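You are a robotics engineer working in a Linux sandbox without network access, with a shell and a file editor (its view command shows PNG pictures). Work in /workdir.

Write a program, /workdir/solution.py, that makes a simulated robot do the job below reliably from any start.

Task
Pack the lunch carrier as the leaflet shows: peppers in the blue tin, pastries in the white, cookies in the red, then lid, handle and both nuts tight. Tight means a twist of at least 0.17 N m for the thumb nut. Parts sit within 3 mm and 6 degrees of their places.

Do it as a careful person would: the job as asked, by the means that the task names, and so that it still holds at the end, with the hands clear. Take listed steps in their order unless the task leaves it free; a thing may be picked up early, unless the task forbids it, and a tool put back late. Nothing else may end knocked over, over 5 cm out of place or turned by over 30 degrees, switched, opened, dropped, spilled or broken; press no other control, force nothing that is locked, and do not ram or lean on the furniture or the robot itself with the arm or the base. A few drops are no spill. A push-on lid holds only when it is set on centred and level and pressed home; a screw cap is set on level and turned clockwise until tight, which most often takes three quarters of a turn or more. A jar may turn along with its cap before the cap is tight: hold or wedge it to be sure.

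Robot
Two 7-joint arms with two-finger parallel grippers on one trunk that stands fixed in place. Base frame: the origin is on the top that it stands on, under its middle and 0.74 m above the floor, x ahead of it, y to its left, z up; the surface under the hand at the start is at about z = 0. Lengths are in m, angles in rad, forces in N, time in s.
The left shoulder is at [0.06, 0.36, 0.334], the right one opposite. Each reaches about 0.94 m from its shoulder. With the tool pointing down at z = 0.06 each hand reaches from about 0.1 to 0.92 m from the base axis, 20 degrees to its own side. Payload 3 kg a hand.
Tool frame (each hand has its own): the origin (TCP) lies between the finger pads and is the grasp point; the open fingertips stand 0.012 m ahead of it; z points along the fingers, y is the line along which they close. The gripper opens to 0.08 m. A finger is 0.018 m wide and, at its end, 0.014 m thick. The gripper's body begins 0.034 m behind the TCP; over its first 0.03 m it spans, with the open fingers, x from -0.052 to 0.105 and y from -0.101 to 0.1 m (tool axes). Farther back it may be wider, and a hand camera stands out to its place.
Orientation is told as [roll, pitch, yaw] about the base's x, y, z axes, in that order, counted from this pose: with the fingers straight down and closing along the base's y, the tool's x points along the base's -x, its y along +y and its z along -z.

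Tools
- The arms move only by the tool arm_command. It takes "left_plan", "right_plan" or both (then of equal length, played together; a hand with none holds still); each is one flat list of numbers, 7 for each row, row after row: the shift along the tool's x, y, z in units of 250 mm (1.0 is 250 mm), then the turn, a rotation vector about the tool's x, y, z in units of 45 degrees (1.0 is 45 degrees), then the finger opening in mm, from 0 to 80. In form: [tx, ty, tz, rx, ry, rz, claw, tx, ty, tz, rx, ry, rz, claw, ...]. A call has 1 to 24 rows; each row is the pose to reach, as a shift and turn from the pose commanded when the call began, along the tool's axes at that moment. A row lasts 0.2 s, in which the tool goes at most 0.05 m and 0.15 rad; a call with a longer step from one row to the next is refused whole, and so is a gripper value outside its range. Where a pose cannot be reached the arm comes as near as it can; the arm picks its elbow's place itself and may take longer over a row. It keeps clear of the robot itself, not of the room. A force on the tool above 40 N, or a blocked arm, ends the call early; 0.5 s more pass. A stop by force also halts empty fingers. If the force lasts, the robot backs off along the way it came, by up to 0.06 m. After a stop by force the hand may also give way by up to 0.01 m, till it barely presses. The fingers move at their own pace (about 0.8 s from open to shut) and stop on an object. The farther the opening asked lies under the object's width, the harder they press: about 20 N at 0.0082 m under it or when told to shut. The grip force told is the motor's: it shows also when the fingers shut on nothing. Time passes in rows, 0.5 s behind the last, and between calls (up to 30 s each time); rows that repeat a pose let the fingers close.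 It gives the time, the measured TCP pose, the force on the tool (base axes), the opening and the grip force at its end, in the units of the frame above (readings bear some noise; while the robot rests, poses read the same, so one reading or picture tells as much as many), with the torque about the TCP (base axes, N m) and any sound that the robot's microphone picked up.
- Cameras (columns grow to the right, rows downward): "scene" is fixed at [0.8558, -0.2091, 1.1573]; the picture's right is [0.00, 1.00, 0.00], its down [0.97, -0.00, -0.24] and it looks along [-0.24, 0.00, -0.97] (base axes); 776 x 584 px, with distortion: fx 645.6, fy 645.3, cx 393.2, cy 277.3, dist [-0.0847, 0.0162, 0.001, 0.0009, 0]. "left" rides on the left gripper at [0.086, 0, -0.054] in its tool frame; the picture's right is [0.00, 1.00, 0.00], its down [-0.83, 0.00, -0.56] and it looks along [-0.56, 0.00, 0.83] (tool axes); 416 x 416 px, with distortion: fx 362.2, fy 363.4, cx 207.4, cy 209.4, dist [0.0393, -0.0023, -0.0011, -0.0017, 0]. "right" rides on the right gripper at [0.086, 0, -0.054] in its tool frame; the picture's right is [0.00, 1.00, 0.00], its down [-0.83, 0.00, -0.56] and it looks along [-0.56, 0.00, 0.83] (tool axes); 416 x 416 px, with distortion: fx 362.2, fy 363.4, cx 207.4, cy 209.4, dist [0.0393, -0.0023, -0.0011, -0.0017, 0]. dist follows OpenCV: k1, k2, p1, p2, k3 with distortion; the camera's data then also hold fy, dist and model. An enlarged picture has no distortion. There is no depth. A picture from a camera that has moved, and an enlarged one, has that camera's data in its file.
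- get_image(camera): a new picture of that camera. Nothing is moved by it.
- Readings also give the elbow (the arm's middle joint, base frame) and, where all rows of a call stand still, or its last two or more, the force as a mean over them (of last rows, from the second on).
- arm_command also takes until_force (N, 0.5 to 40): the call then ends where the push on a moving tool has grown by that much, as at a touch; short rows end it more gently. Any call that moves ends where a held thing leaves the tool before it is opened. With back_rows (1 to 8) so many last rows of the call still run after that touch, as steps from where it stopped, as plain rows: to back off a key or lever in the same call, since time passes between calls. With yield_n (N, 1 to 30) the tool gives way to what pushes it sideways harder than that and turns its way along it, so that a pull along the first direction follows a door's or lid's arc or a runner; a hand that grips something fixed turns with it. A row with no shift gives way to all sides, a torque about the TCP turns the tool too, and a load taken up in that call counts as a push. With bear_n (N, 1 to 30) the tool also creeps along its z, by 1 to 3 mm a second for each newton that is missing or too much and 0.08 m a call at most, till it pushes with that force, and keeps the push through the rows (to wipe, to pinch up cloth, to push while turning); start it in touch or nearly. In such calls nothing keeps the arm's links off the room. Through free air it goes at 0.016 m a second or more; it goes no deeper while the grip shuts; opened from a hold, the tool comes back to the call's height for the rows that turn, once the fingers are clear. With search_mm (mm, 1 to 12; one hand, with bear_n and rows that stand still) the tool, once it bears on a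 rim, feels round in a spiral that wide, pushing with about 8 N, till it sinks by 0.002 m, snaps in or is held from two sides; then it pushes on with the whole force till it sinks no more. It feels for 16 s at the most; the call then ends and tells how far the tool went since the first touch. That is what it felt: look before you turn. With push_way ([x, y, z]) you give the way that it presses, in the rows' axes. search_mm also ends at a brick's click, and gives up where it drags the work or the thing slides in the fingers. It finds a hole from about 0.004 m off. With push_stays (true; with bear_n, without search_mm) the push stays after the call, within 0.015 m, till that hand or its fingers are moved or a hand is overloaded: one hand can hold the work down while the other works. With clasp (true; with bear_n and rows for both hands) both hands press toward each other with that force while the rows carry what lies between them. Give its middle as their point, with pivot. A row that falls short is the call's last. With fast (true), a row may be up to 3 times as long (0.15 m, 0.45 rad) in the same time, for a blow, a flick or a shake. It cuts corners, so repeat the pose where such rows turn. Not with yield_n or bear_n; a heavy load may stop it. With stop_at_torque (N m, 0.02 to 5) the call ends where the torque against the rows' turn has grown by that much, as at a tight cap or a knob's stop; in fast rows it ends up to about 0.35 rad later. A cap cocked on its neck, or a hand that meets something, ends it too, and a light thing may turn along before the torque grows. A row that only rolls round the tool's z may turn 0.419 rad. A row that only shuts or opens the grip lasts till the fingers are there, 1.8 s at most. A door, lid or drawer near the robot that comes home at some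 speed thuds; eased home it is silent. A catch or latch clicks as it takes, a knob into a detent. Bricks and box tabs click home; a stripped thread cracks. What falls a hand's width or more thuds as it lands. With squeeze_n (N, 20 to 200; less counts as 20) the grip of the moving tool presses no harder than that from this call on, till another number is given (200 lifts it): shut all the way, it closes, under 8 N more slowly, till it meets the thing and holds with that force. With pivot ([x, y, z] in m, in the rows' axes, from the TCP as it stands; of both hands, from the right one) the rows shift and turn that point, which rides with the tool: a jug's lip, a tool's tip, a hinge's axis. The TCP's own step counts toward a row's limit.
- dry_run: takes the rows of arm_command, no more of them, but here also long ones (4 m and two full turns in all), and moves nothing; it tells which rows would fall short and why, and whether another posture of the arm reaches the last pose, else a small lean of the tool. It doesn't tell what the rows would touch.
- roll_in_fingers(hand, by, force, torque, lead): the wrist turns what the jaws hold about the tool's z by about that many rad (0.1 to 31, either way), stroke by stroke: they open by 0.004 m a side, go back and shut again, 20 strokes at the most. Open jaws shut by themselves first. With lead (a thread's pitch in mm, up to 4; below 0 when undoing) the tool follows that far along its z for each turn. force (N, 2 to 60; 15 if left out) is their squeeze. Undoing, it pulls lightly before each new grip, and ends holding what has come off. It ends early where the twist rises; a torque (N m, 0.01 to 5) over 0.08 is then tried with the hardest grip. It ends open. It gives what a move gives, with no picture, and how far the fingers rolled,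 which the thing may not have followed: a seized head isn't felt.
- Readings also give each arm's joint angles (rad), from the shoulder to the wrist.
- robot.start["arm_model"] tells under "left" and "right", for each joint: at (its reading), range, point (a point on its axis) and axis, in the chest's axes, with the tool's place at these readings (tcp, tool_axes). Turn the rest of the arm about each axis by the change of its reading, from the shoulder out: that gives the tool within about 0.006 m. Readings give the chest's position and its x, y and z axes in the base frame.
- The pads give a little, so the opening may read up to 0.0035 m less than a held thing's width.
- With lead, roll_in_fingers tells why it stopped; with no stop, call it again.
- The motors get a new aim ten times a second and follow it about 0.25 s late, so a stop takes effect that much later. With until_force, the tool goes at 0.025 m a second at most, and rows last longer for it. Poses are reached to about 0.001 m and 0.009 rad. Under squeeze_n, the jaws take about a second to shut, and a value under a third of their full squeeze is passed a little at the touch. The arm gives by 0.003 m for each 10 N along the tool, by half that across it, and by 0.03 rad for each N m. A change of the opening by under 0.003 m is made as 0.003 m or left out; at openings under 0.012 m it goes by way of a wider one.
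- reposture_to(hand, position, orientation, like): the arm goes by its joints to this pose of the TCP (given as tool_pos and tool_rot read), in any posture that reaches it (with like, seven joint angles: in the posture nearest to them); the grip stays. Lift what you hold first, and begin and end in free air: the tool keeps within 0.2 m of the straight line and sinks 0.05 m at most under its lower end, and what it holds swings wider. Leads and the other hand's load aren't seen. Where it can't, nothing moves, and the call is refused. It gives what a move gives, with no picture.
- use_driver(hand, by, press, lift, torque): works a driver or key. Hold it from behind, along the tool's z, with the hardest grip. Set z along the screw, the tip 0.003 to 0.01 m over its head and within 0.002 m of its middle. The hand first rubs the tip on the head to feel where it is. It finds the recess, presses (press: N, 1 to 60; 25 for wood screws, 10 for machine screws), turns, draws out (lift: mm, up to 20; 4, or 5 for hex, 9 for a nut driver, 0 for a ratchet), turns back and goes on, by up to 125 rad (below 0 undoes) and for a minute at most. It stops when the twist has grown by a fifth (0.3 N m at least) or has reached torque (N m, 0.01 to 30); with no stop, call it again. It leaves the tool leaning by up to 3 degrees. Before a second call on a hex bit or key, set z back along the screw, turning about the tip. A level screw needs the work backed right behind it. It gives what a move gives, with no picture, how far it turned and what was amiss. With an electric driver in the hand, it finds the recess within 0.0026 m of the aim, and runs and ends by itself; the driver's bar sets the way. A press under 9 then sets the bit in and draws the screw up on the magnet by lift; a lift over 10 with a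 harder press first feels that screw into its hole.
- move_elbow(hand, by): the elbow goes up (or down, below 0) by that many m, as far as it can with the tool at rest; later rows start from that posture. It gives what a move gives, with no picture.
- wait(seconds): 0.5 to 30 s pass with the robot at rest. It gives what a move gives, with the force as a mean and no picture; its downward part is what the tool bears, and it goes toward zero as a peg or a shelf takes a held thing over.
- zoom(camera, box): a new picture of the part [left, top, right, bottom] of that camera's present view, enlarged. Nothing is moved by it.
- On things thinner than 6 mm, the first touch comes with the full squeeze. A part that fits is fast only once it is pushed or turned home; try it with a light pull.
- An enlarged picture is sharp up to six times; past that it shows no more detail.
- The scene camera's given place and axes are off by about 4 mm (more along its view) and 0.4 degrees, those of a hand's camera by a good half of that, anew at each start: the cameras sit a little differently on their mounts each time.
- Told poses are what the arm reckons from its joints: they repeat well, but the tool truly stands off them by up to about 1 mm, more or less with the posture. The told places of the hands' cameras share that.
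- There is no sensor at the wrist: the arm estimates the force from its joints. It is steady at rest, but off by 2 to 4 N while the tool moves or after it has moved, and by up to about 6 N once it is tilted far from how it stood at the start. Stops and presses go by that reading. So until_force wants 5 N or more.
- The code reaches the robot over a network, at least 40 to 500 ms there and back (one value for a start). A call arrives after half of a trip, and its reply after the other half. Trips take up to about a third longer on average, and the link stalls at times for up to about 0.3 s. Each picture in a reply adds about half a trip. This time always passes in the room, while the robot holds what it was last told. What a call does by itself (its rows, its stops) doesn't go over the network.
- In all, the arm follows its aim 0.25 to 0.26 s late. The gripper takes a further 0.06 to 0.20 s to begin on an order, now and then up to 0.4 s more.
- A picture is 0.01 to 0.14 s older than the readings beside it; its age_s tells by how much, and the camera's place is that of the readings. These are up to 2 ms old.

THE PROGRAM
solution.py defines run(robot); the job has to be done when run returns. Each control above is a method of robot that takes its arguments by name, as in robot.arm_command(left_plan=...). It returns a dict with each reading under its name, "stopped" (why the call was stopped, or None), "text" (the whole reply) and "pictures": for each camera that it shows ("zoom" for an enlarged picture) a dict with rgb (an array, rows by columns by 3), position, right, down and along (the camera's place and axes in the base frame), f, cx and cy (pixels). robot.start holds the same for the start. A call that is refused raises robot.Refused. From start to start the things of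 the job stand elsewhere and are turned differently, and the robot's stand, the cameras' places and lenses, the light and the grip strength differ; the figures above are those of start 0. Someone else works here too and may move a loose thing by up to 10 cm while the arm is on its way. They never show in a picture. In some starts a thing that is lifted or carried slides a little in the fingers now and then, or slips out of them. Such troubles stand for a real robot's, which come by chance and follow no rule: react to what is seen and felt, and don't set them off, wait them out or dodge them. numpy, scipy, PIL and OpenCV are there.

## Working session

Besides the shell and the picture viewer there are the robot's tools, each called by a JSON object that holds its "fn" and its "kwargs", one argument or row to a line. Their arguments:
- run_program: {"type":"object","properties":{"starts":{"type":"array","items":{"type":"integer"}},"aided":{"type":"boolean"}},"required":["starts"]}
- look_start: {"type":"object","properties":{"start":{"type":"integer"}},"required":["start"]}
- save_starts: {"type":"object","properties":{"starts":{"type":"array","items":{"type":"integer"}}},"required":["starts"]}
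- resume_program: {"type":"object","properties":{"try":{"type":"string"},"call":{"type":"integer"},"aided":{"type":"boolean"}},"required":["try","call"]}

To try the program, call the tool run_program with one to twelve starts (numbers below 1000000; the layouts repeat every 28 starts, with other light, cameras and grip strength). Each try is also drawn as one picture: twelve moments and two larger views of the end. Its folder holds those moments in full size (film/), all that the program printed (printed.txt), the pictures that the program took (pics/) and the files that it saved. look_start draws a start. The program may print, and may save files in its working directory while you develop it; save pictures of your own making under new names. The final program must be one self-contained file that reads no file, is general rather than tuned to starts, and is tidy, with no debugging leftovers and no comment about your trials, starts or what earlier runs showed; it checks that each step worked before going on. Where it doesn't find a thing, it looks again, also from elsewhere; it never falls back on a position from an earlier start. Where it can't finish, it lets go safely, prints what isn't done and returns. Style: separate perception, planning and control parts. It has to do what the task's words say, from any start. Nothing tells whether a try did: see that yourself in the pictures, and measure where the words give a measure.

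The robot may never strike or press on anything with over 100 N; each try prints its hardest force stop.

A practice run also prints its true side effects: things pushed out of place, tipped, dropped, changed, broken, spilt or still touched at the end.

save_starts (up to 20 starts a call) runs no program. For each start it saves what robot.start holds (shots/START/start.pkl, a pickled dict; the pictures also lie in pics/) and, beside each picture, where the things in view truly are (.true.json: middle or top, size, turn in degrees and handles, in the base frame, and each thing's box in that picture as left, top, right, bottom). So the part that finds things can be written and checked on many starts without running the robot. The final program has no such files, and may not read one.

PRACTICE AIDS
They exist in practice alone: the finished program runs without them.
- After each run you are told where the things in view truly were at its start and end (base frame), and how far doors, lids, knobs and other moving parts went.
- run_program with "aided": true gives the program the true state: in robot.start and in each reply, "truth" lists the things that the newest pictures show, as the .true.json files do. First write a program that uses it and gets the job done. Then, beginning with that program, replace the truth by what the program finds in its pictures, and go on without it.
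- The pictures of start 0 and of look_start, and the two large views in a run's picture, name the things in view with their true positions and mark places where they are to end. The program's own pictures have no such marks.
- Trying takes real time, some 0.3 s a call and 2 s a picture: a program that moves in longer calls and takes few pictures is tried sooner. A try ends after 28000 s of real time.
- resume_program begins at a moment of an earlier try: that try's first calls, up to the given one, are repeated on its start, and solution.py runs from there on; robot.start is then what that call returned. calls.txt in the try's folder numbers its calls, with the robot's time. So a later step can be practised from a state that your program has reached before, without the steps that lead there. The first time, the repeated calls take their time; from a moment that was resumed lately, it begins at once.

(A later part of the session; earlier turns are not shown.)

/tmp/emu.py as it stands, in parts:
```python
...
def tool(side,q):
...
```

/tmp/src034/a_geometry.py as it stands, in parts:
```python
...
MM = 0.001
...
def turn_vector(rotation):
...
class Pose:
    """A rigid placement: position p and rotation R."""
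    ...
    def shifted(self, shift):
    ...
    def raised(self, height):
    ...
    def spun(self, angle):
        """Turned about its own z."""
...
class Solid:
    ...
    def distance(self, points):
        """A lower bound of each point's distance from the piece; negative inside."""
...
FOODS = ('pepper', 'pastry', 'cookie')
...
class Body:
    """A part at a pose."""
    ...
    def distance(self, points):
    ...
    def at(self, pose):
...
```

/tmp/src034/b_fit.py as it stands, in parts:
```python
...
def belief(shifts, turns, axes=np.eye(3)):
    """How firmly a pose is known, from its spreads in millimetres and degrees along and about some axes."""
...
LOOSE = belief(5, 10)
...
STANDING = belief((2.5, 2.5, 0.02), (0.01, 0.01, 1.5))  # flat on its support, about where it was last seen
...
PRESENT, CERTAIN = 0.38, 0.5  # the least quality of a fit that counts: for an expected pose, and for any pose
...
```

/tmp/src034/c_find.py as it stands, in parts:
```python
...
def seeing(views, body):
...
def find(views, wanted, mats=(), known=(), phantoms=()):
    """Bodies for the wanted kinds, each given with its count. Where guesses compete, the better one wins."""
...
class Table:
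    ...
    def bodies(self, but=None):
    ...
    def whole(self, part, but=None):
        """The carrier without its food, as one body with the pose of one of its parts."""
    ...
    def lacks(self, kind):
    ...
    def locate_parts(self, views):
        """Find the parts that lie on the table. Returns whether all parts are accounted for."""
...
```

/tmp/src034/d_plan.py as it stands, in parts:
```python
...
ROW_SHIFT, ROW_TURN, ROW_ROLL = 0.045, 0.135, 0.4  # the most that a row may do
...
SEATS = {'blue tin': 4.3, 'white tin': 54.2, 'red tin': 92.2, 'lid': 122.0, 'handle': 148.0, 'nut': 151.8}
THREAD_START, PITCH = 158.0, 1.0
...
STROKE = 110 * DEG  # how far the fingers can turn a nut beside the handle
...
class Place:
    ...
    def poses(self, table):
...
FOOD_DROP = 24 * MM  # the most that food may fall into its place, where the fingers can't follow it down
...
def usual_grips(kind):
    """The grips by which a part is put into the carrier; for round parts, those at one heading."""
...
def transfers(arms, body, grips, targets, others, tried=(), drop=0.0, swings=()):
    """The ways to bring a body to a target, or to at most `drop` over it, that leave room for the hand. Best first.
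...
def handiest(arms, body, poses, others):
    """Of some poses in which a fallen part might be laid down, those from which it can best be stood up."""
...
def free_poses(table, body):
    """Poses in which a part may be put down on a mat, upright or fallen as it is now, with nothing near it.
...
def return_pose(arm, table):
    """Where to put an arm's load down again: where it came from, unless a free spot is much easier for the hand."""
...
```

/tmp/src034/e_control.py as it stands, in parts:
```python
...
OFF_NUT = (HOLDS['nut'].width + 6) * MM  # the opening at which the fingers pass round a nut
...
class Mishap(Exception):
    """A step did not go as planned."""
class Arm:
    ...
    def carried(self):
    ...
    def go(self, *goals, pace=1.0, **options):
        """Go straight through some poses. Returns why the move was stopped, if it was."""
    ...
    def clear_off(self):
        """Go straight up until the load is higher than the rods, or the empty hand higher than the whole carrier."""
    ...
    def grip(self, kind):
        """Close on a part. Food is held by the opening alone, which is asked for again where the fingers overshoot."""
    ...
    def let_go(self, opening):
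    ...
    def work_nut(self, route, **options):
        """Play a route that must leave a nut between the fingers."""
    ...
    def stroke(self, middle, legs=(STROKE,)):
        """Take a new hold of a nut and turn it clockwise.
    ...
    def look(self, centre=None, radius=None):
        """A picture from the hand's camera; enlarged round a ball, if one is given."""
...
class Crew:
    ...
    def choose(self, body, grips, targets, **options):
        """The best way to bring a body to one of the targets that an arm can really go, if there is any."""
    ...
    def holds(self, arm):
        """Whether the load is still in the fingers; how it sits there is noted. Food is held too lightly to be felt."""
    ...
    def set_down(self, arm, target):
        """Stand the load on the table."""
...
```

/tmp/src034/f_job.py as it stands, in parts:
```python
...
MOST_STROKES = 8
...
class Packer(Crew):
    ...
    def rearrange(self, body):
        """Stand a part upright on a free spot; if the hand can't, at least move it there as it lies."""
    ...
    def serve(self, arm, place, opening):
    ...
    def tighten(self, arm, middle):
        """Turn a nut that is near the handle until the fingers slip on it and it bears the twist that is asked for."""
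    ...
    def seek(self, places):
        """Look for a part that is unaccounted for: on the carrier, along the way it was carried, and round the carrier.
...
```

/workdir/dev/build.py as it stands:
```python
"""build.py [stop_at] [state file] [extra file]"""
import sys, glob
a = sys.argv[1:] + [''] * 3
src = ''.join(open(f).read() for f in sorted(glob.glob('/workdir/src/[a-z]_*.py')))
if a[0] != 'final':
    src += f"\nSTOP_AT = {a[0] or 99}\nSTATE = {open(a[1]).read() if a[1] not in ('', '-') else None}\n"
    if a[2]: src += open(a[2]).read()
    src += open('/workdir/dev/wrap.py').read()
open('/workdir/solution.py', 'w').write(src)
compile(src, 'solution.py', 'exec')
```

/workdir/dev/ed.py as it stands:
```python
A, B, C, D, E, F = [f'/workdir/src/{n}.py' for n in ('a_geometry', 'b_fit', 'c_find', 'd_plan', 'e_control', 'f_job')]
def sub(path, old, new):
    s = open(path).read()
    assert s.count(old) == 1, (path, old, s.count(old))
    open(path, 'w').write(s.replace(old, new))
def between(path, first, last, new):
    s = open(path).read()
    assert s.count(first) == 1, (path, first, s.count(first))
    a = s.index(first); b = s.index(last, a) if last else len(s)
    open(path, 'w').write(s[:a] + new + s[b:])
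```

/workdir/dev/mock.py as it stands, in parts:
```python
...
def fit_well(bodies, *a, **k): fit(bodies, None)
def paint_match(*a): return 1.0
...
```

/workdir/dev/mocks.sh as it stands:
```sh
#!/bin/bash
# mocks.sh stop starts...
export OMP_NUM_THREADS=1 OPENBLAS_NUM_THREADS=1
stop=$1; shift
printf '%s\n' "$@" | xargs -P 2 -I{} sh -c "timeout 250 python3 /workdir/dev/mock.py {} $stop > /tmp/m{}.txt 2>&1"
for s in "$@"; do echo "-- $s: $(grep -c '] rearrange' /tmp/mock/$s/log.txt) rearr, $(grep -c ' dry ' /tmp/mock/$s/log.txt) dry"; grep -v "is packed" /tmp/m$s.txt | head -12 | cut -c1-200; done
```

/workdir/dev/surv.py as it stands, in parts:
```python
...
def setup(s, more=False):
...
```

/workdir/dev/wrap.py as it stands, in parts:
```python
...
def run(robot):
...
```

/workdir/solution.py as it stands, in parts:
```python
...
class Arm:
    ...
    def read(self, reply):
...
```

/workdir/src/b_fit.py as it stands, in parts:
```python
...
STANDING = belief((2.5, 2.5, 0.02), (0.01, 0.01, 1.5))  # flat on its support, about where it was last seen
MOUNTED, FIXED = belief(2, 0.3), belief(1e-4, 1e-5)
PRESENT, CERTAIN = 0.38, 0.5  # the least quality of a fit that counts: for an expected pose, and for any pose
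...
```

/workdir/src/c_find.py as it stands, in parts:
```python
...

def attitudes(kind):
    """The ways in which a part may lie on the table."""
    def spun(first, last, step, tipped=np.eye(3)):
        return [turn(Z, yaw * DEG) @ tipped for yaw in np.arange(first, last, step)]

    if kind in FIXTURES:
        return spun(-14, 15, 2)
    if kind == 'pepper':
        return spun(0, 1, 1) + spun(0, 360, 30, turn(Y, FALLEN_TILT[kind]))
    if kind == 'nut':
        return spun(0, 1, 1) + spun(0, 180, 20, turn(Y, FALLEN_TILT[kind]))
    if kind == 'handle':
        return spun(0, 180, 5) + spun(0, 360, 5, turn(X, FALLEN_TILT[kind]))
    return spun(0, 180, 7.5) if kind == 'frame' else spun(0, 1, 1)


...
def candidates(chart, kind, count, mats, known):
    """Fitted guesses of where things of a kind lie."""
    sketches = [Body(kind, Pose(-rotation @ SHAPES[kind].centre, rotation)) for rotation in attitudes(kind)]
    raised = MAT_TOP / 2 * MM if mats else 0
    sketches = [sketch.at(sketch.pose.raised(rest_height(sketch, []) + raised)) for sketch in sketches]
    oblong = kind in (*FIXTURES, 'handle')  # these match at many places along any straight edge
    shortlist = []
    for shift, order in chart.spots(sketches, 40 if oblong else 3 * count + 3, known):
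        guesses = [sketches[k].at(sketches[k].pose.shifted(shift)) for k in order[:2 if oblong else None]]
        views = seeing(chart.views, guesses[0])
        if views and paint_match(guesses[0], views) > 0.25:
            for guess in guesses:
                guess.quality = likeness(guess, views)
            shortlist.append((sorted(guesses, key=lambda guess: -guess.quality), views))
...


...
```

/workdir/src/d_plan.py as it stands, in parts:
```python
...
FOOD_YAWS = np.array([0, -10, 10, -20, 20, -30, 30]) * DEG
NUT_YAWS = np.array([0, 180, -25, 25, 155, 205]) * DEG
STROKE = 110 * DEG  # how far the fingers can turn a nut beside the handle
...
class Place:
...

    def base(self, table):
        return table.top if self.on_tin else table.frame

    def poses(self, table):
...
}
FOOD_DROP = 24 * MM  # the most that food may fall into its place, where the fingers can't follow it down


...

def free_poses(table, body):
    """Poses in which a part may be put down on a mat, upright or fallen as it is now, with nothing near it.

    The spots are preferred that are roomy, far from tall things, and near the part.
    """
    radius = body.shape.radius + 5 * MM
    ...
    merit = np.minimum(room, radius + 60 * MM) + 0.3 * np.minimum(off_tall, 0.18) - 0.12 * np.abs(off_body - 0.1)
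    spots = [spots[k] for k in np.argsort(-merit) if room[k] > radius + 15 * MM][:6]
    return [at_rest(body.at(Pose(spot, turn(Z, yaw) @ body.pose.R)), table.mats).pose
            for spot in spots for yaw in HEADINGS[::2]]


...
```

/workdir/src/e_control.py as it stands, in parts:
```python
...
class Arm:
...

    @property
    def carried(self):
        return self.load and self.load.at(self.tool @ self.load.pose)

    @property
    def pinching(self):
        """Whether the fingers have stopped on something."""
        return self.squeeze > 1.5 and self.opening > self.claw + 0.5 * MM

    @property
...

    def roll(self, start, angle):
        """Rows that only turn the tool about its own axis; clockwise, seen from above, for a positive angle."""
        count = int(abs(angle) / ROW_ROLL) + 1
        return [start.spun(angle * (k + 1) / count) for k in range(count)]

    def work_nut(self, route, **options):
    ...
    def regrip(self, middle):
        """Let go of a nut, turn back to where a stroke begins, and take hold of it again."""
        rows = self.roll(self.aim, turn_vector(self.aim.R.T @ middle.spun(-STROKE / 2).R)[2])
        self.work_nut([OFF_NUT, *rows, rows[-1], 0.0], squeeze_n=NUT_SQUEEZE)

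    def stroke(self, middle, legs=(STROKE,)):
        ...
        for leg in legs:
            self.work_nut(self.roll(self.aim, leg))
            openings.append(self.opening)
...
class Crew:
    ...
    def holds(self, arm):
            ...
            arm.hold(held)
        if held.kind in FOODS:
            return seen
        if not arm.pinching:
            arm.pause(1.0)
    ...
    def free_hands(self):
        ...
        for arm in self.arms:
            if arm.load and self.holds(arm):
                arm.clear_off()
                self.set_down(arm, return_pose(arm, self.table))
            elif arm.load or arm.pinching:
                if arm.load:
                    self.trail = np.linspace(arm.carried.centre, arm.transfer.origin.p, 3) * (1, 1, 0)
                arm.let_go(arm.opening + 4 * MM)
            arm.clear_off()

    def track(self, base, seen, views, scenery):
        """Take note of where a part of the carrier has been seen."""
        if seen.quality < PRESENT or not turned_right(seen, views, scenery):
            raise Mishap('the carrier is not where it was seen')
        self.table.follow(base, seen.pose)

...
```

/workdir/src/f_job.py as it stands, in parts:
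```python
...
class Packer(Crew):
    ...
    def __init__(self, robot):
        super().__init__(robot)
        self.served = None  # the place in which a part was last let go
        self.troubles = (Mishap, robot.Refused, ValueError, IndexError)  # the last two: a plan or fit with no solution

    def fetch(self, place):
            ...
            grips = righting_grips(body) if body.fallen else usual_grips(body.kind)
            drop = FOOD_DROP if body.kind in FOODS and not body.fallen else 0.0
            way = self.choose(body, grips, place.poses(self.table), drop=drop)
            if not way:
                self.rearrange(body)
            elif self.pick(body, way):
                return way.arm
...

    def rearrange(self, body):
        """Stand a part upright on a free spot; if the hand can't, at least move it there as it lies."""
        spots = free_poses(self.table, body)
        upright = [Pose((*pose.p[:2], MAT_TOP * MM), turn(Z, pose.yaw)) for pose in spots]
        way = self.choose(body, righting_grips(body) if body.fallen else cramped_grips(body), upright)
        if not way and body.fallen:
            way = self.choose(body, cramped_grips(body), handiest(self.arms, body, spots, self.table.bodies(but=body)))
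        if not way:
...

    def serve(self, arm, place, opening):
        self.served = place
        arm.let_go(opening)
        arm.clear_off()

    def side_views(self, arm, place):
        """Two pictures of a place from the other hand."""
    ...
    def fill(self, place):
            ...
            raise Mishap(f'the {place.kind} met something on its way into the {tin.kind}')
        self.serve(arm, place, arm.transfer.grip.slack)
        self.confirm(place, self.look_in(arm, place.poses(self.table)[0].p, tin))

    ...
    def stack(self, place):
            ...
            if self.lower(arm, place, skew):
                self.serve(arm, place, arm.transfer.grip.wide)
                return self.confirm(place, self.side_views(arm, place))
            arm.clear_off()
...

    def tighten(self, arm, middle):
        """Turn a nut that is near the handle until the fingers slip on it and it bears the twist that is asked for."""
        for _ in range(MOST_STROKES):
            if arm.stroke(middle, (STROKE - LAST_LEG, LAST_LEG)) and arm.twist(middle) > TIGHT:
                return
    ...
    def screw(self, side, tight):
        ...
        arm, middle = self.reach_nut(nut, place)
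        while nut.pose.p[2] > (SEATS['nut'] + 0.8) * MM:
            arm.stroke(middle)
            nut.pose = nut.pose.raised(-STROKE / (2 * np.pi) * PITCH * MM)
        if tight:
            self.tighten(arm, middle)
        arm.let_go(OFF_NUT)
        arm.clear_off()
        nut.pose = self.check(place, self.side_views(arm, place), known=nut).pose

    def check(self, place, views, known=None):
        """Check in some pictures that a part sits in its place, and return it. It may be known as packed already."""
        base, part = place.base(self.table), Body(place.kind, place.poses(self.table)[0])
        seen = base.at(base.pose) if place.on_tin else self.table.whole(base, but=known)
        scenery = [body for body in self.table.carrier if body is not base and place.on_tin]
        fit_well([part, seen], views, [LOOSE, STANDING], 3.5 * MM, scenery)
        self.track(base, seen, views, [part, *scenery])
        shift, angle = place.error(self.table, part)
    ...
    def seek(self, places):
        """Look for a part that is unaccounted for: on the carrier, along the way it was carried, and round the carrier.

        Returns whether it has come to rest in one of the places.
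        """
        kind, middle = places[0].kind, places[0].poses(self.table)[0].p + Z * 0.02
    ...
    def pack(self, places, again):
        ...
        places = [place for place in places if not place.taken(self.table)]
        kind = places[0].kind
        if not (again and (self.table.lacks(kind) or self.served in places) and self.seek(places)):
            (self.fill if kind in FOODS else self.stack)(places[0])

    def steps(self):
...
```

```bash
cd /workdir && grep -nE "MISHAP|=====|choose ->|rearrange" runs/034_start57/log.txt | sed -n '1,80p' | cut -c1-220 | grep -A14 "===== 8" | head -30; echo; grep -n -B6 -A6 "met something on its way into" runs/034_start59/log.txt | head -16 | cut -c1-260
```

```text
336:[ 233  441.9] ===== 8 packing a pastry
340:[ 233  441.9] choose -> none cpu 0.7
341:[ 233  441.9] rearrange pastry
343:[ 235  441.9] choose -> left pick [644.7  211.73  29.  ] h-75 lean 0 release [639.81 235.34  29.  ] h-60 lean 0 gripcost 0.0 cpu 14.8
358:[ 245  473.0] choose -> none cpu 0.7
359:[ 245  473.0] rearrange pastry
361:[ 246  473.0] choose -> left pick [639.81 235.34  29.  ] h-90 lean 0 release [639.81 235.34  29.  ] h-90 lean 0 gripcost 0.0 cpu 15.8
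376:[ 256  501.3] choose -> none cpu 0.7
377:[ 256  501.3] rearrange pastry
379:[ 257  501.3] choose -> left pick [639.81 235.34  29.  ] h-120 lean 0 release [639.81 235.34  29.  ] h-120 lean 0 gripcost 0.0 cpu 15.0
395:[ 268  528.7] choose -> none cpu 0.8
396:[ 268  528.7] rearrange pastry
398:[ 269  528.7] choose -> left pick [639.81 235.34  29.  ] h180 lean 0 release [639.81 235.34  29.  ] h180 lean 0 gripcost 0.0 cpu 16.9
413:[ 279  558.9] choose -> none cpu 0.8
414:[ 279  558.9] rearrange pastry

366-[ 246  435.4] pick -> True cpu 0.4
367-[ 247  437.4]     arm {'left_plan': 6} l [ 448.9 -170.2  197. ] h-44.6 F[-1.8  2.1  1.8] Tz0.03 w38.2/6.8  
368-[ 249  437.4] gauge left  red tin
369-[ 249  437.4]  fit048 gauge | cookie p=[ 444.63 -165.46  178.67] yaw=-44.7 tilt=0.6 q=0.81 d=[-0.34  0.92 -0.69] r=[-0.77 -0.07 -0.02] | red tin p=[ 468.81 -188.51   92.2 ] yaw=90.9 tilt=0.0 q=0.67 d=[ 0.27 -0.65 -0.  ] r=[-0.    0.    0.49] slips [[-0.3, 
370-[ 249  437.4] gauge -> load in tool [ 5.23  0.47 18.68] nominal [ 4.24  0.   17.04] rot [0.16 2.18 0.2 ] cpu 0.9
371-[ 250  442.5]     arm {'left_plan': 4, 'until_force': 6.0} l [ 450.3 -171.   121.5] h-44.3 F[-0.1  2.6  2.8] Tz0.18 w38.2/6.7 l changed by as much as was asked; the commanded pose now lies on the row's line, as far along as the tool got 
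372:[ 250  442.5] MISHAP in fill the cookie met something on its way into the red tin
373-[ 250  442.5] take_stock
374-[ 251  442.5]  fit049 holds | cookie p=[ 446.52 -166.75  103.84] yaw=-44.5 tilt=0.4 q=0.52 d=[ 0.59 -0.61  0.62] r=[ 0.1  0.1 -0. ] slips [[-0.1, 0.2, -0.1]] paint 0.38 cpu 0.1
375-[ 252  443.9]     arm {'left_plan': 1} l [ 450.3 -171.1  121.5] h-44.2 F[0.7 2.8 1.3] Tz0.03 w42.2/0.0  
376-[ 253  445.8]     arm {'left_plan': 3} l [ 450.7 -172.2  215.7] h-44.2 F[-1.8  0.7  0.4] Tz0.13 w42.2/0.0  
377-[ 253  445.8] survey
378-[ 254  448.8]     arm {'left_plan': 11, 'right_plan': 11} l [396.4 150.5 460.7] h0.3 F[ 0.  -0.9 -0.4] Tz-0.06 w42.2/0.1 r [ 307.5 -420.5  484.1] h-0.1 F[ 1.4 -0.6 -2.2] Tz-0.12 w21.0/0.0  
--
415-[ 271  474.1] pick -> True cpu 0.4
416-[ 272  477.5]     arm {'left_plan': 13, 'right_plan': 13} l [ 447.6 -168.9  195.5] h-44.3 F[-0.1  1.7 -0.6] Tz-0.03 w38.6/8.0 r [ 378.8 -434.3  364. ] h70.4 F[0.7 1.5 0.2] Tz-0.14 w21.0/0.1  
```

```bash
cd /workdir && python3 dev/survcache.py 2>&1 | tail -2; cat > /tmp/ph.py <<'EOF'
import sys; sys.argv=['x']; sys.path.insert(0,'/workdir/dev')
from surv import *
for s in S:
    if not re.search('034_start59|033_start17|034_start66|034_start57|034_start58', s['name']): continue
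    V,T=setup(s); T.locate_parts(V)
    print(s['name'], len(V), ' '.join(f"{b.kind[:4]}({b.pose.p[0]:.2f},{b.pose.p[1]:.2f})q{b.quality:.2f}v{len(seeing(V,b))}" for b in T.loose), flush=True)
EOF
timeout 550 python3 /tmp/ph.py
```

```text
78 [('032_start280@25', 0), ('032_start281@24', 0), ('032_start282@24', 0), ('032_start283@25', 0), ('032_start284@24', 0), ('032_start285@26', 0), ('032_start287@24', 0), ('032_start288@33', 6), ('032_start289@25', 0), ('032_start291@24', 0), ('032_start292@24', 0), ('032_start304@25', 0), ('033_start17@25', 0), ('033_start17@79', 6), ('033_start17@148', 6), ('033_start17@213', 0), ('033_start17@246', 6), ('033_start17@265', 0), ('033_start17@283', 0), ('033_start17@299', 0), ('033_start17@315', 0), ('033_start20@24', 0), ('033_start20@69', 0), ('033_start20@85', 0), ('033_start20@101', 0), ('033_start20@116', 0), ('033_start20@132', 0), ('033_start20@150', 0), ('033_start26@24', 0), ('033_start26@48', 0), ('033_start26@118', 6), ('033_start26@185', 6), ('033_start26@244', 6), ('033_start26@304', 6), ('033_start26@365', 6), ('033_start26@426', 6), ('033_start51@24', 0), ('033_start51@337', 0), ('033_start51@365', 0), ('033_start51@613', 0), ('034_start56@24', 0), ('034_start56@46', 0), ('034_start57@24', 0), ('034_start57@333', 0), ('034_start57@354', 0), ('034_start58@25', 0), ('034_start58@474', 0), ('034_start58@584', 0), ('034_start59@25', 0), ('034_start59@151', 0), ('034_start59@263', 0), ('034_start59@292', 0), ('034_start59@322', 0), ('034_start59@351', 0), ('034_start59@384', 0), ('034_start59@424', 6), ('034_start60@24', 0), ('034_start61@26', 0), ('034_start63@25', 0), ('034_start63@48', 0), ('034_start63@427', 0), ('034_start64@24', 0), ('034_start64@49', 0), ('034_start64@270', 0), ('034_start64@381', 0), ('034_start65@27',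 0), ('034_start65@209', 6), ('034_start65@226', 0), ('034_start65@247', 0), ('034_start65@266', 0), ('034_start65@285', 0), ('034_start65@305', 0), ('034_start66@31', 6), ('034_start66@315', 6), ('034_start67@24', 0), ('034_start68@24', 0), ('034_start68@48', 0), ('034_start68@510', 0)]
033_start17@25 6 past(0.56,0.07)q0.93v3 past(0.57,-0.03)q0.93v3 lid(0.39,-0.56)q0.91v2 nut(0.53,0.21)q0.86v3 cook(0.47,0.26)q0.83v3 nut(0.62,0.29)q0.82v2 cook(0.49,-0.04)q0.81v3 cook(0.57,0.27)q0.81v2 cook(0.46,0.07)q0.81v3 red (0.35,-0.37)q0.73v3 pepp(0.65,0.18)q0.71v3 pepp(0.42,0.19)q0.70v3 hand(0.41,0.06)q0.70v3 pepp(0.65,-0.05)q0.69v2 pepp(0.64,0.07)q0.68v2 blue(0.65,-0.35)q0.67v3 whit(0.63,-0.55)q0.59v2
033_start17@79 6 past(0.55,0.07)q0.93v3 past(0.57,-0.03)q0.92v3 lid(0.39,-0.56)q0.91v2 nut(0.53,0.21)q0.86v3 cook(0.46,0.07)q0.85v3 cook(0.49,-0.04)q0.85v3 cook(0.47,0.26)q0.84v3 nut(0.62,0.29)q0.83v2 cook(0.57,0.27)q0.77v2 red (0.35,-0.37)q0.73v3 pepp(0.42,0.19)q0.72v3 hand(0.41,0.06)q0.72v3 pepp(0.65,0.18)q0.72v3 pepp(0.65,-0.05)q0.68v1 pepp(0.64,0.07)q0.66v2
033_start17@148 6 past(0.55,0.07)q0.93v3 past(0.57,-0.03)q0.93v3 lid(0.39,-0.56)q0.91v2 nut(0.53,0.21)q0.86v3 cook(0.47,0.26)q0.85v3 cook(0.45,0.07)q0.85v3 cook(0.49,-0.04)q0.84v3 nut(0.62,0.29)q0.82v2 cook(0.57,0.27)q0.78v2 pepp(0.42,0.19)q0.72v3 hand(0.41,0.06)q0.71v3 pepp(0.65,0.18)q0.70v3 pepp(0.65,-0.05)q0.69v2 pepp(0.64,0.07)q0.68v2
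033_start17@213 6 past(0.55,0.07)q0.93v3 past(0.57,-0.03)q0.93v3 lid(0.39,-0.56)q0.91v2 cook(0.45,0.07)q0.86v3 cook(0.47,0.26)q0.86v3 nut(0.53,0.21)q0.86v3 nut(0.62,0.29)q0.82v2 cook(0.57,0.27)q0.82v2 hand(0.41,0.06)q0.71v3 pepp(0.42,0.19)q0.71v3 pepp(0.64,0.07)q0.66v2 pepp(0.65,0.18)q0.57v3 pepp(0.65,-0.05)q0.46v2
033_start17@246 6 past(0.57,-0.03)q0.93v3 past(0.55,0.07)q0.93v3 lid(0.39,-0.56)q0.91v2 nut(0.53,0.21)q0.86v3 cook(0.47,0.26)q0.85v3 nut(0.62,0.29)q0.83v2 cook(0.57,0.27)q0.80v2 hand(0.41,0.06)q0.72v3 pepp(0.42,0.19)q0.71v3 pepp(0.64,0.07)q0.66v2 pepp(0.65,0.18)q0.58v3
033_start17@265 6 past(0.56,0.07)q0.93v3 past(0.57,-0.03)q0.93v3 lid(0.39,-0.56)q0.91v2 nut(0.53,0.21)q0.86v3 cook(0.47,0.26)q0.84v3 nut(0.62,0.29)q0.83v2 cook(0.57,0.27)q0.81v2 hand(0.41,0.06)q0.72v3 pepp(0.42,0.19)q0.71v3 pepp(0.64,0.07)q0.69v2 pepp(0.65,0.18)q0.58v3
033_start17@283 6 past(0.55,0.08)q0.93v3 past(0.57,-0.03)q0.93v3 lid(0.39,-0.56)q0.91v2 cook(0.47,0.26)q0.87v3 nut(0.53,0.21)q0.86v3 nut(0.62,0.29)q0.82v2 cook(0.57,0.27)q0.75v2 pepp(0.42,0.19)q0.72v3 hand(0.41,0.06)q0.72v3 pepp(0.64,0.07)q0.68v2 pepp(0.65,0.18)q0.58v3
033_start17@299 6 past(0.55,0.07)q0.93v3 past(0.57,-0.03)q0.92v3 lid(0.39,-0.56)q0.91v2 nut(0.53,0.21)q0.86v3 cook(0.47,0.26)q0.85v3 nut(0.62,0.29)q0.82v2 cook(0.57,0.27)q0.78v2 hand(0.41,0.06)q0.72v3 pepp(0.42,0.19)q0.72v3 pepp(0.64,0.07)q0.66v2 pepp(0.65,0.18)q0.57v3
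033_start17@315 6 past(0.55,0.07)q0.93v3 past(0.57,-0.03)q0.93v3 lid(0.39,-0.56)q0.90v2 nut(0.53,0.21)q0.86v3 cook(0.47,0.26)q0.85v3 nut(0.62,0.29)q0.82v2 cook(0.57,0.27)q0.79v2 hand(0.41,0.06)q0.71v3 pepp(0.42,0.19)q0.71v3 pepp(0.64,0.07)q0.67v2 pepp(0.65,0.18)q0.58v3
034_start57@24 6 lid(0.43,-0.56)q0.90v3 past(0.55,-0.02)q0.90v3 cook(0.39,0.26)q0.88v3 cook(0.49,0.21)q0.88v3 cook(0.48,0.06)q0.87v3 nut(0.45,0.29)q0.86v2 cook(0.54,0.07)q0.86v3 nut(0.56,0.13)q0.82v3 past(0.64,0.21)q0.78v2 hand(0.41,0.06)q0.76v3 red (0.38,-0.39)q0.75v3 whit(0.58,-0.61)q0.68v2 blue(0.60,-0.43)q0.67v3 pepp(0.64,-0.08)q0.67v2 pepp(0.56,0.21)q0.66v3 pepp(0.62,0.11)q0.61v3 pepp(0.68,0.04)q0.48v2
034_start57@333 6 lid(0.43,-0.56)q0.90v3 cook(0.39,0.26)q0.88v3 cook(0.49,0.21)q0.87v3 nut(0.45,0.29)q0.86v2 cook(0.54,0.07)q0.86v3 cook(0.48,0.06)q0.85v3 past(0.64,0.24)q0.83v2 nut(0.56,0.13)q0.81v3 hand(0.41,0.06)q0.78v3 red (0.38,-0.39)q0.75v3
034_start57@354 6 lid(0.43,-0.56)q0.90v3 cook(0.39,0.26)q0.88v3 cook(0.49,0.21)q0.88v3 nut(0.45,0.29)q0.86v2 cook(0.48,0.06)q0.86v3 cook(0.54,0.07)q0.85v3 nut(0.56,0.13)q0.83v3 hand(0.41,0.06)q0.77v3 red (0.38,-0.39)q0.75v3 past(0.63,0.14)q0.74v3
034_start58@25 6 past(0.55,0.08)q0.90v3 past(0.54,-0.02)q0.89v3 lid(0.39,-0.62)q0.89v2 cook(0.41,0.18)q0.88v3 cook(0.40,0.26)q0.87v3 cook(0.48,-0.02)q0.85v3 nut(0.47,0.12)q0.84v3 cook(0.48,0.06)q0.82v3 pepp(0.65,0.29)q0.77v2 nut(0.52,0.27)q0.74v3 hand(0.41,0.06)q0.72v3 red (0.34,-0.44)q0.72v3 pepp(0.65,-0.08)q0.70v2 pepp(0.66,0.03)q0.68v2 pepp(0.63,0.21)q0.67v2 blue(0.57,-0.42)q0.64v3 whit(0.66,-0.62)q0.57v2
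034_start58@474 6 
034_start58@584 6 
034_start59@25 6 past(0.55,-0.03)q0.91v3 lid(0.44,-0.58)q0.90v2 past(0.57,0.11)q0.89v3 cook(0.45,0.26)q0.87v3 cook(0.54,0.21)q0.87v3 cook(0.47,-0.01)q0.87v3 cook(0.48,0.06)q0.86v3 nut(0.43,0.21)q0.83v3 nut(0.63,0.15)q0.79v3 pepp(0.55,0.29)q0.75v2 blue(0.64,-0.32)q0.73v3 red (0.37,-0.45)q0.72v3 pepp(0.64,0.28)q0.71v2 hand(0.41,0.06)q0.69v3 whit(0.59,-0.58)q0.65v2 pepp(0.65,-0.03)q0.63v2 pepp(0.63,0.06)q0.60v2
034_start59@151 6 past(0.57,0.11)q0.90v3 lid(0.44,-0.58)q0.90v2 past(0.55,-0.03)q0.87v3 cook(0.45,0.26)q0.87v3 cook(0.54,0.21)q0.87v3 cook(0.48,0.06)q0.86v3 cook(0.47,-0.01)q0.86v3 nut(0.43,0.21)q0.84v3 red (0.37,-0.45)q0.72v3 hand(0.41,0.06)q0.71v3 nut(0.63,0.15)q0.71v3 whit(0.61,-0.53)q0.60v2
034_start59@263 6 lid(0.44,-0.58)q0.90v2 cook(0.45,0.26)q0.87v3 cook(0.54,0.21)q0.86v3 cook(0.48,0.06)q0.85v3 nut(0.43,0.21)q0.83v3 nut(0.63,0.15)q0.74v3 hand(0.41,0.06)q0.73v3
034_start59@292 6 lid(0.44,-0.58)q0.90v2 cook(0.45,0.26)q0.87v3 cook(0.54,0.21)q0.86v3 cook(0.48,0.06)q0.86v3 nut(0.43,0.21)q0.84v3 nut(0.63,0.15)q0.79v3 hand(0.41,0.06)q0.72v3
034_start59@322 6 lid(0.44,-0.58)q0.90v2 cook(0.45,0.26)q0.87v3 cook(0.54,0.21)q0.86v3 cook(0.48,0.06)q0.85v3 nut(0.43,0.21)q0.83v3 nut(0.63,0.15)q0.80v3 hand(0.41,0.06)q0.72v3
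034_start59@351 6 lid(0.44,-0.58)q0.90v2 cook(0.45,0.26)q0.88v3 cook(0.54,0.21)q0.87v3 cook(0.48,0.06)q0.86v3 nut(0.43,0.21)q0.83v3 nut(0.63,0.15)q0.80v3 hand(0.41,0.06)q0.71v3
034_start59@384 6 lid(0.44,-0.58)q0.90v2 cook(0.45,0.26)q0.88v3 cook(0.54,0.21)q0.86v3 cook(0.48,0.06)q0.85v3 nut(0.43,0.21)q0.83v3 nut(0.63,0.15)q0.80v3 hand(0.41,0.06)q0.72v3
034_start59@424 6 lid(0.44,-0.58)q0.89v2 cook(0.45,0.26)q0.87v3 cook(0.54,0.21)q0.86v3 cook(0.48,0.06)q0.86v3 nut(0.43,0.21)q0.83v3 nut(0.63,0.15)q0.79v3 hand(0.41,0.06)q0.72v3
034_start66@31 6 past(0.55,0.19)q0.92v3 lid(0.41,-0.46)q0.91v3 past(0.55,0.08)q0.90v3 cook(0.50,0.39)q0.76v2 cook(0.46,0.22)q0.76v3 red (0.40,-0.29)q0.74v3 nut(0.41,0.37)q0.72v2 blue(0.64,-0.24)q0.69v2 cook(0.48,0.08)q0.65v3 pepp(0.66,0.05)q0.64v2 pepp(0.53,0.31)q0.64v2 whit(0.61,-0.51)q0.64v2 pepp(0.65,0.16)q0.64v3 cook(0.48,0.16)q0.63v3 pepp(0.64,0.32)q0.62v2 nut(0.64,0.38)q0.59v1
034_start66@315 6 lid(0.41,-0.46)q0.91v3 cook(0.48,0.16)q0.86v3 nut(0.41,0.37)q0.71v2 hand(0.38,0.13)q0.67v3 nut(0.64,0.38)q0.59v1
```

```bash
cd /workdir && grep -E "^(cookie|pepper|pastry|nut) p=\[ ?7[2-9]|^(cookie|pepper|pastry|nut) p=\[ ?8" runs/03[2-4]*/log.txt | cut -c1-150 | head -20; cat > /tmp/ph.py <<'EOF'
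import sys; sys.argv=['x']; sys.path.insert(0,'/workdir/dev')
from surv import *
for s in S:
    if not re.search('034_start59@(263|292|322)|033_start17@(213|246|265)', s['name']): continue
    V,T=setup(s)
    F=find(V,{'cookie':6,'pepper':6,'pastry':4,'nut':4},T.mats,T.carrier+[b for b in T.fixtures if b.kind=='leaflet'])
    print(s['name'], len(V), ' '.join(f"{b.kind[:4]}({b.pose.p[0]:.2f},{b.pose.p[1]:.2f})q{b.quality:.2f}v{len(seeing(V,b))}" for b in F if b.quality<0.65), flush=True)
EOF
timeout 550 python3 /tmp/ph.py
```

```text
runs/033_start17/log.txt:cookie p=[ 733.15 -679.56   -0.  ] yaw=0.0 tilt=0.0 q=0.49
runs/033_start17/log.txt:cookie p=[ 732.48 -680.23   -0.  ] yaw=0.0 tilt=0.0 q=0.48
runs/033_start17/log.txt:cookie p=[ 733.01 -679.95   -0.  ] yaw=0.0 tilt=0.0 q=0.50
runs/033_start17/log.txt:cookie p=[ 732.62 -680.22   -0.  ] yaw=0.0 tilt=0.0 q=0.49
runs/033_start17/log.txt:cookie p=[ 733.01 -679.75    0.  ] yaw=-0.0 tilt=0.0 q=0.47
runs/033_start17/log.txt:cookie p=[ 734.21 -679.69    0.  ] yaw=-0.0 tilt=0.0 q=0.48
runs/034_start59/log.txt:cookie p=[ 759.71 -684.82    0.  ] yaw=0.0 tilt=0.0 q=0.50
runs/034_start59/log.txt:cookie p=[ 736.61 -681.89   -0.  ] yaw=0.0 tilt=0.0 q=0.49
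runs/034_start59/log.txt:cookie p=[ 737.35 -682.13    0.  ] yaw=0.0 tilt=0.0 q=0.50
runs/034_start59/log.txt:cookie p=[ 736.57 -682.09    0.  ] yaw=0.0 tilt=0.0 q=0.47
runs/034_start59/log.txt:cookie p=[ 736.96 -682.94   -0.  ] yaw=0.0 tilt=0.0 q=0.50
runs/034_start66/log.txt:cookie p=[ 830.04 -731.88   -0.  ] yaw=0.0 tilt=0.0 q=0.51
033_start17@213 6 pepp(0.65,0.18)q0.57v3 pepp(0.65,-0.05)q0.46v2
033_start17@246 6 pepp(0.65,0.18)q0.58v3
033_start17@265 6 pepp(0.65,0.18)q0.58v3 pepp(0.65,-0.05)q0.51v2
034_start59@263 6 
034_start59@292 6 nut(0.33,-0.79)q0.42v1
034_start59@322 6 nut(0.44,-0.78)q0.64v1
```

```bash
cd /workdir && cat > /tmp/e1.py <<'EOF'
import sys; sys.path.insert(0,'/workdir/dev')
from ed import *
# phantoms
sub(C, """        if views and paint_match(guesses[0], views) > 0.25:
            for guess in guesses:""", """        doubtful = min((mat.distance(shift)[0] for mat in mats), default=0) > 20 * MM  # it may be a pattern on the floor
        if len(views) > doubtful and paint_match(guesses[0], views) > 0.25:
            for guess in guesses:""")
# food check
sub(B, """MOUNTED, FIXED =""", """LYING = belief((5, 5, 0.3), (0.01, 0.01, 1))  # flat on the floor of a tin
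MOUNTED, FIXED =""")
sub(C, """def attitudes(kind):""", """def fit_placed(part, base, views, scenery):
    \"\"\"Fit a part that should sit in its place, along with what it sits on.

    The shadow in a tin can draw a free fit off, so food counts as flat unless it matches clearly better at a slant.
    \"\"\"
    flat = [part.at(part.pose), base.at(base.pose)]
    fit_well([part, base], views, [LOOSE, STANDING], 3.5 * MM, scenery)
    if part.kind in FOODS:
        fit_well(flat, views, [LYING, STANDING], 3.5 * MM, scenery)
        if flat[0].quality > 0.8 * part.quality:
            return flat
    return part, base


def attitudes(kind):""")
sub(F, """        base, part = place.base(self.table), Body(place.kind, place.poses(self.table)[0])
        seen = base.at(base.pose) if place.on_tin else self.table.whole(base, but=known)
        scenery = [body for body in self.table.carrier if body is not base and place.on_tin]
        fit_well([part, seen], views, [LOOSE, STANDING], 3.5 * MM, scenery)
""", """        base = place.base(self.table)
        support = base.at(base.pose) if place.on_tin else self.table.whole(base, but=known)
        scenery = [body for body in self.table.carrier if body is not base and place.on_tin]
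        part, seen = fit_placed(Body(place.kind, place.poses(self.table)[0]), support, views, scenery)
""")
# always seek
sub(F, """        self.served = None  # the place in which a part was last let go
""", "")
sub(F, """    def serve(self, arm, place, opening):
        self.served = place
        arm.let_go(opening)
        arm.clear_off()

""", "")
sub(F, """        self.serve(arm, place, arm.transfer.grip.slack)
""", """        arm.leave(arm.transfer.grip.slack)
""")
sub(F, """                self.serve(arm, place, arm.transfer.grip.wide)
""", """                arm.leave(arm.transfer.grip.wide)
""")
sub(F, """        arm.let_go(OFF_NUT)
        arm.clear_off()
""", """        arm.leave(OFF_NUT)
""")
sub(E, """    def roll(self, start, angle):""", """    def leave(self, opening):
        self.let_go(opening)
        self.clear_off()

    def roll(self, start, angle):""")
sub(F, """        kind = places[0].kind
        if not (again and (self.table.lacks(kind) or self.served in places) and self.seek(places)):
            (self.fill if kind in FOODS else self.stack)(places[0])
""", """        if not (again and self.seek(places)):
            (self.fill if places[0].kind in FOODS else self.stack)(places[0])
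""")
sub(F, """        \"\"\"Look for a part that is unaccounted for: on the carrier, along the way it was carried, and round the carrier.

        Returns whether it has come to rest in one of the places.
        \"\"\"""", """        \"\"\"Returns whether a part has come to rest in one of the places.

        If not, and a part is unaccounted for, look for it on the carrier, along the way it was carried, and round about.
        \"\"\"""")
# holds
sub(E, """        \"\"\"Whether the load is still in the fingers; how it sits there is noted. Food is held too lightly to be felt.\"\"\"""",
       """        \"\"\"Whether the load is still in the fingers; how it sits there is noted. Food may be held too lightly to be felt.\"\"\"""")
sub(E, """        if held.kind in FOODS:
            return seen
""", """        if held.kind in FOODS:
            return seen or arm.pinching
""")
sub(E, """            if arm.load and self.holds(arm):
                arm.clear_off()
                self.set_down(arm, return_pose(arm, self.table))
            elif arm.load or arm.pinching:
                if arm.load:
                    self.trail = np.linspace(arm.carried.centre, arm.transfer.origin.p, 3) * (1, 1, 0)
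                arm.let_go(arm.opening + 4 * MM)
            arm.clear_off()
""", """            if arm.load:
                arm.clear_off()
                if self.holds(arm):
                    self.set_down(arm, return_pose(arm, self.table))
                else:
                    self.trail = np.linspace(arm.carried.centre, arm.transfer.origin.p, 3) * (1, 1, 0)
            if arm.load or arm.pinching:
                arm.let_go(arm.opening + 4 * MM)
            arm.clear_off()
""")
# hand over
sub(D, """def free_poses(table, body):
    \"\"\"Poses in which a part may be put down on a mat, upright or fallen as it is now, with nothing near it.

    The spots are preferred that are roomy, far from tall things, and near the part.
    \"\"\"""", """def free_poses(table, body, useful=None):
    \"\"\"Poses in which a part may be put down on a mat, upright or fallen as it is now, with nothing near it.

    The spots are preferred that pass a test of being useful, are roomy, far from tall things, and near the part.
    \"\"\"""")
sub(D, """    spots = [spots[k] for k in np.argsort(-merit) if room[k] > radius + 15 * MM][:6]
""", """    spots = [spots[k] for k in np.argsort(-merit) if room[k] > radius + 15 * MM]
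    spots = useful and list(itertools.islice(filter(useful, spots), 6)) or spots[:6]
""")
sub(F, """            drop = FOOD_DROP if body.kind in FOODS and not body.fallen else 0.0
            way = self.choose(body, grips, place.poses(self.table), drop=drop)
            if not way:
                self.rearrange(body)
""", """            way = self.choose(body, grips, place.poses(self.table), drop=0.0 if body.fallen else place.drop)
            if not way:
                self.rearrange(body, place)
""")
sub(D, """    def base(self, table):
        return table.top if self.on_tin else table.frame
""", """    @property
    def drop(self):
        return FOOD_DROP if self.kind in FOODS else 0.0

    def base(self, table):
        return table.top if self.on_tin else table.frame
""")
sub(D, """FOOD_DROP = 24 * MM  # the most that food may fall into its place, where the fingers can't follow it down
""", "")
sub(D, """NUT_YAWS =""", """FOOD_DROP = 24 * MM  # the most that food may fall into its place, where the fingers can't follow it down
NUT_YAWS =""")
sub(F, """    def rearrange(self, body):
        \"\"\"Stand a part upright on a free spot; if the hand can't, at least move it there as it lies.\"\"\"
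        spots = free_poses(self.table, body)
""", """    def rearrange(self, body, place):
        \"\"\"Stand a part on a free spot from which it can reach its place; if the hand can't, move it there as it lies.\"\"\"
        targets, others = place.poses(self.table), self.table.bodies(but=body)

        def useful(spot):
            moved = body.at(Pose(spot, targets[0].R))
            elsewhere = np.linalg.norm((spot - body.centre)[:2]) > 40 * MM
            return elsewhere and transfers(self.arms, moved, usual_grips(body.kind), targets, others, drop=place.drop)

        spots = free_poses(self.table, body, useful)
""")
sub(F, """handiest(self.arms, body, spots, self.table.bodies(but=body)))""", """handiest(self.arms, body, spots, others))""")
# nuts
sub(E, """    def roll(self, start, angle):
        \"\"\"Rows that only turn the tool about its own axis; clockwise, seen from above, for a positive angle.\"\"\"
        count = int(abs(angle) / ROW_ROLL) + 1
        return [start.spun(angle * (k + 1) / count) for k in range(count)]
""", """    def roll(self, angle):
        \"\"\"Rows that only turn the tool about its own axis; clockwise, seen from above, for a positive angle.\"\"\"
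        count = int(abs(angle) / ROW_ROLL) + 1
        return [self.aim.spun(angle * (k + 1) / count) for k in range(count)]

    def roll_to(self, pose):
        return self.roll(turn_vector(self.aim.R.T @ pose.R)[2])
""")
sub(E, """        rows = self.roll(self.aim, turn_vector(self.aim.R.T @ middle.spun(-STROKE / 2).R)[2])
""", """        rows = self.roll_to(middle.spun(-STROKE / 2))
""")
sub(E, """            self.work_nut(self.roll(self.aim, leg))""", """            self.work_nut(self.roll(leg))""")
sub(E, """    def track(self, base, seen, views, scenery):""", """    def centre_on(self, arm, nut, middle):
        \"\"\"Bring the open fingers back round a nut's axis, lest their strokes drag the carrier about.

        The hand's camera tells best how the nut stands between the fingers, so it looks from both ends of a stroke.
        \"\"\"
        for end in (STROKE / 2, -STROKE / 2):
            if arm.run([OFF_NUT, *arm.roll_to(middle.spun(end))]):
                raise Mishap('the fingers met something beside a nut')
            view, seen = arm.look(), nut.at(Pose((*arm.tool.p[:2], nut.pose.p[2])))
            fit_well([seen], [view], [belief((2.5, 2.5, 0.3), 0.01)], 3 * MM, self.table.bodies(but=nut))
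            if seen.quality < PRESENT:
                raise Mishap('the nut is not between the fingers')
            across = arm.tool.R[:, 1]
            arm.go(arm.aim.shifted(across * ((seen.pose.p - view.slip - arm.tool.p) @ across)))

    def track(self, base, seen, views, scenery):""")
sub(F, """    def tighten(self, arm, middle):
        \"\"\"Turn a nut that is near the handle until the fingers slip on it and it bears the twist that is asked for.\"\"\"
        for _ in range(MOST_STROKES):
            if arm.stroke(""", """    def tighten(self, arm, nut, middle):
        \"\"\"Turn a nut that is near the handle until the fingers slip on it and it bears the twist that is asked for.\"\"\"
        for _ in range(MOST_STROKES):
            self.centre_on(arm, nut, middle)
            if arm.stroke(""")
sub(F, """        while nut.pose.p[2] > (SEATS['nut'] + 0.8) * MM:
            arm.stroke(middle)
            nut.pose = nut.pose.raised(-STROKE / (2 * np.pi) * PITCH * MM)
        if tight:
            self.tighten(arm, middle)
""", """        lead = STROKE / (2 * np.pi) * PITCH * MM
        for number in range(int(np.ceil((nut.pose.p[2] - (SEATS['nut'] + 0.8) * MM) / lead))):
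            if number % 4 == 1:
                self.centre_on(arm, nut, middle)
            arm.stroke(middle)
            nut.pose = nut.pose.raised(-lead)
        if tight:
            self.tighten(arm, nut, middle)
""")
EOF
python3 /tmp/e1.py && grep -n "serve\|\.roll(" src/*.py dev/wrap.py dev/mock.py; bash dev/mocks.sh 99 1 2 | cut -c1-200
```

```text
src/a_geometry.py:186:    return points, unit(np.roll(points, -1, 0) - np.roll(points, 1, 0))
src/e_control.py:168:        return self.roll(turn_vector(self.aim.R.T @ pose.R)[2])
src/e_control.py:188:            self.work_nut(self.roll(leg))
-- 1: 6 rearr, 0 dry
[637 748] end
start 1 cpu 97 {'elbow': 23.0, 'hinge': 0.674, 'link': 0.043, 'hand': 1.0, 'repost': 0.0}
-- 2: 3 rearr, 0 dry
[602 715] end
start 2 cpu 58 {'elbow': 7.0, 'hinge': 0.441, 'link': 0.037, 'hand': 1.0, 'repost': 0.0}
```

```bash
cd /workdir && cp -r src /tmp/src035 && python3 dev/build.py 99 && python3 -c "import ast;ast.parse(open('solution.py').read())"
```

```text
(no output)
```

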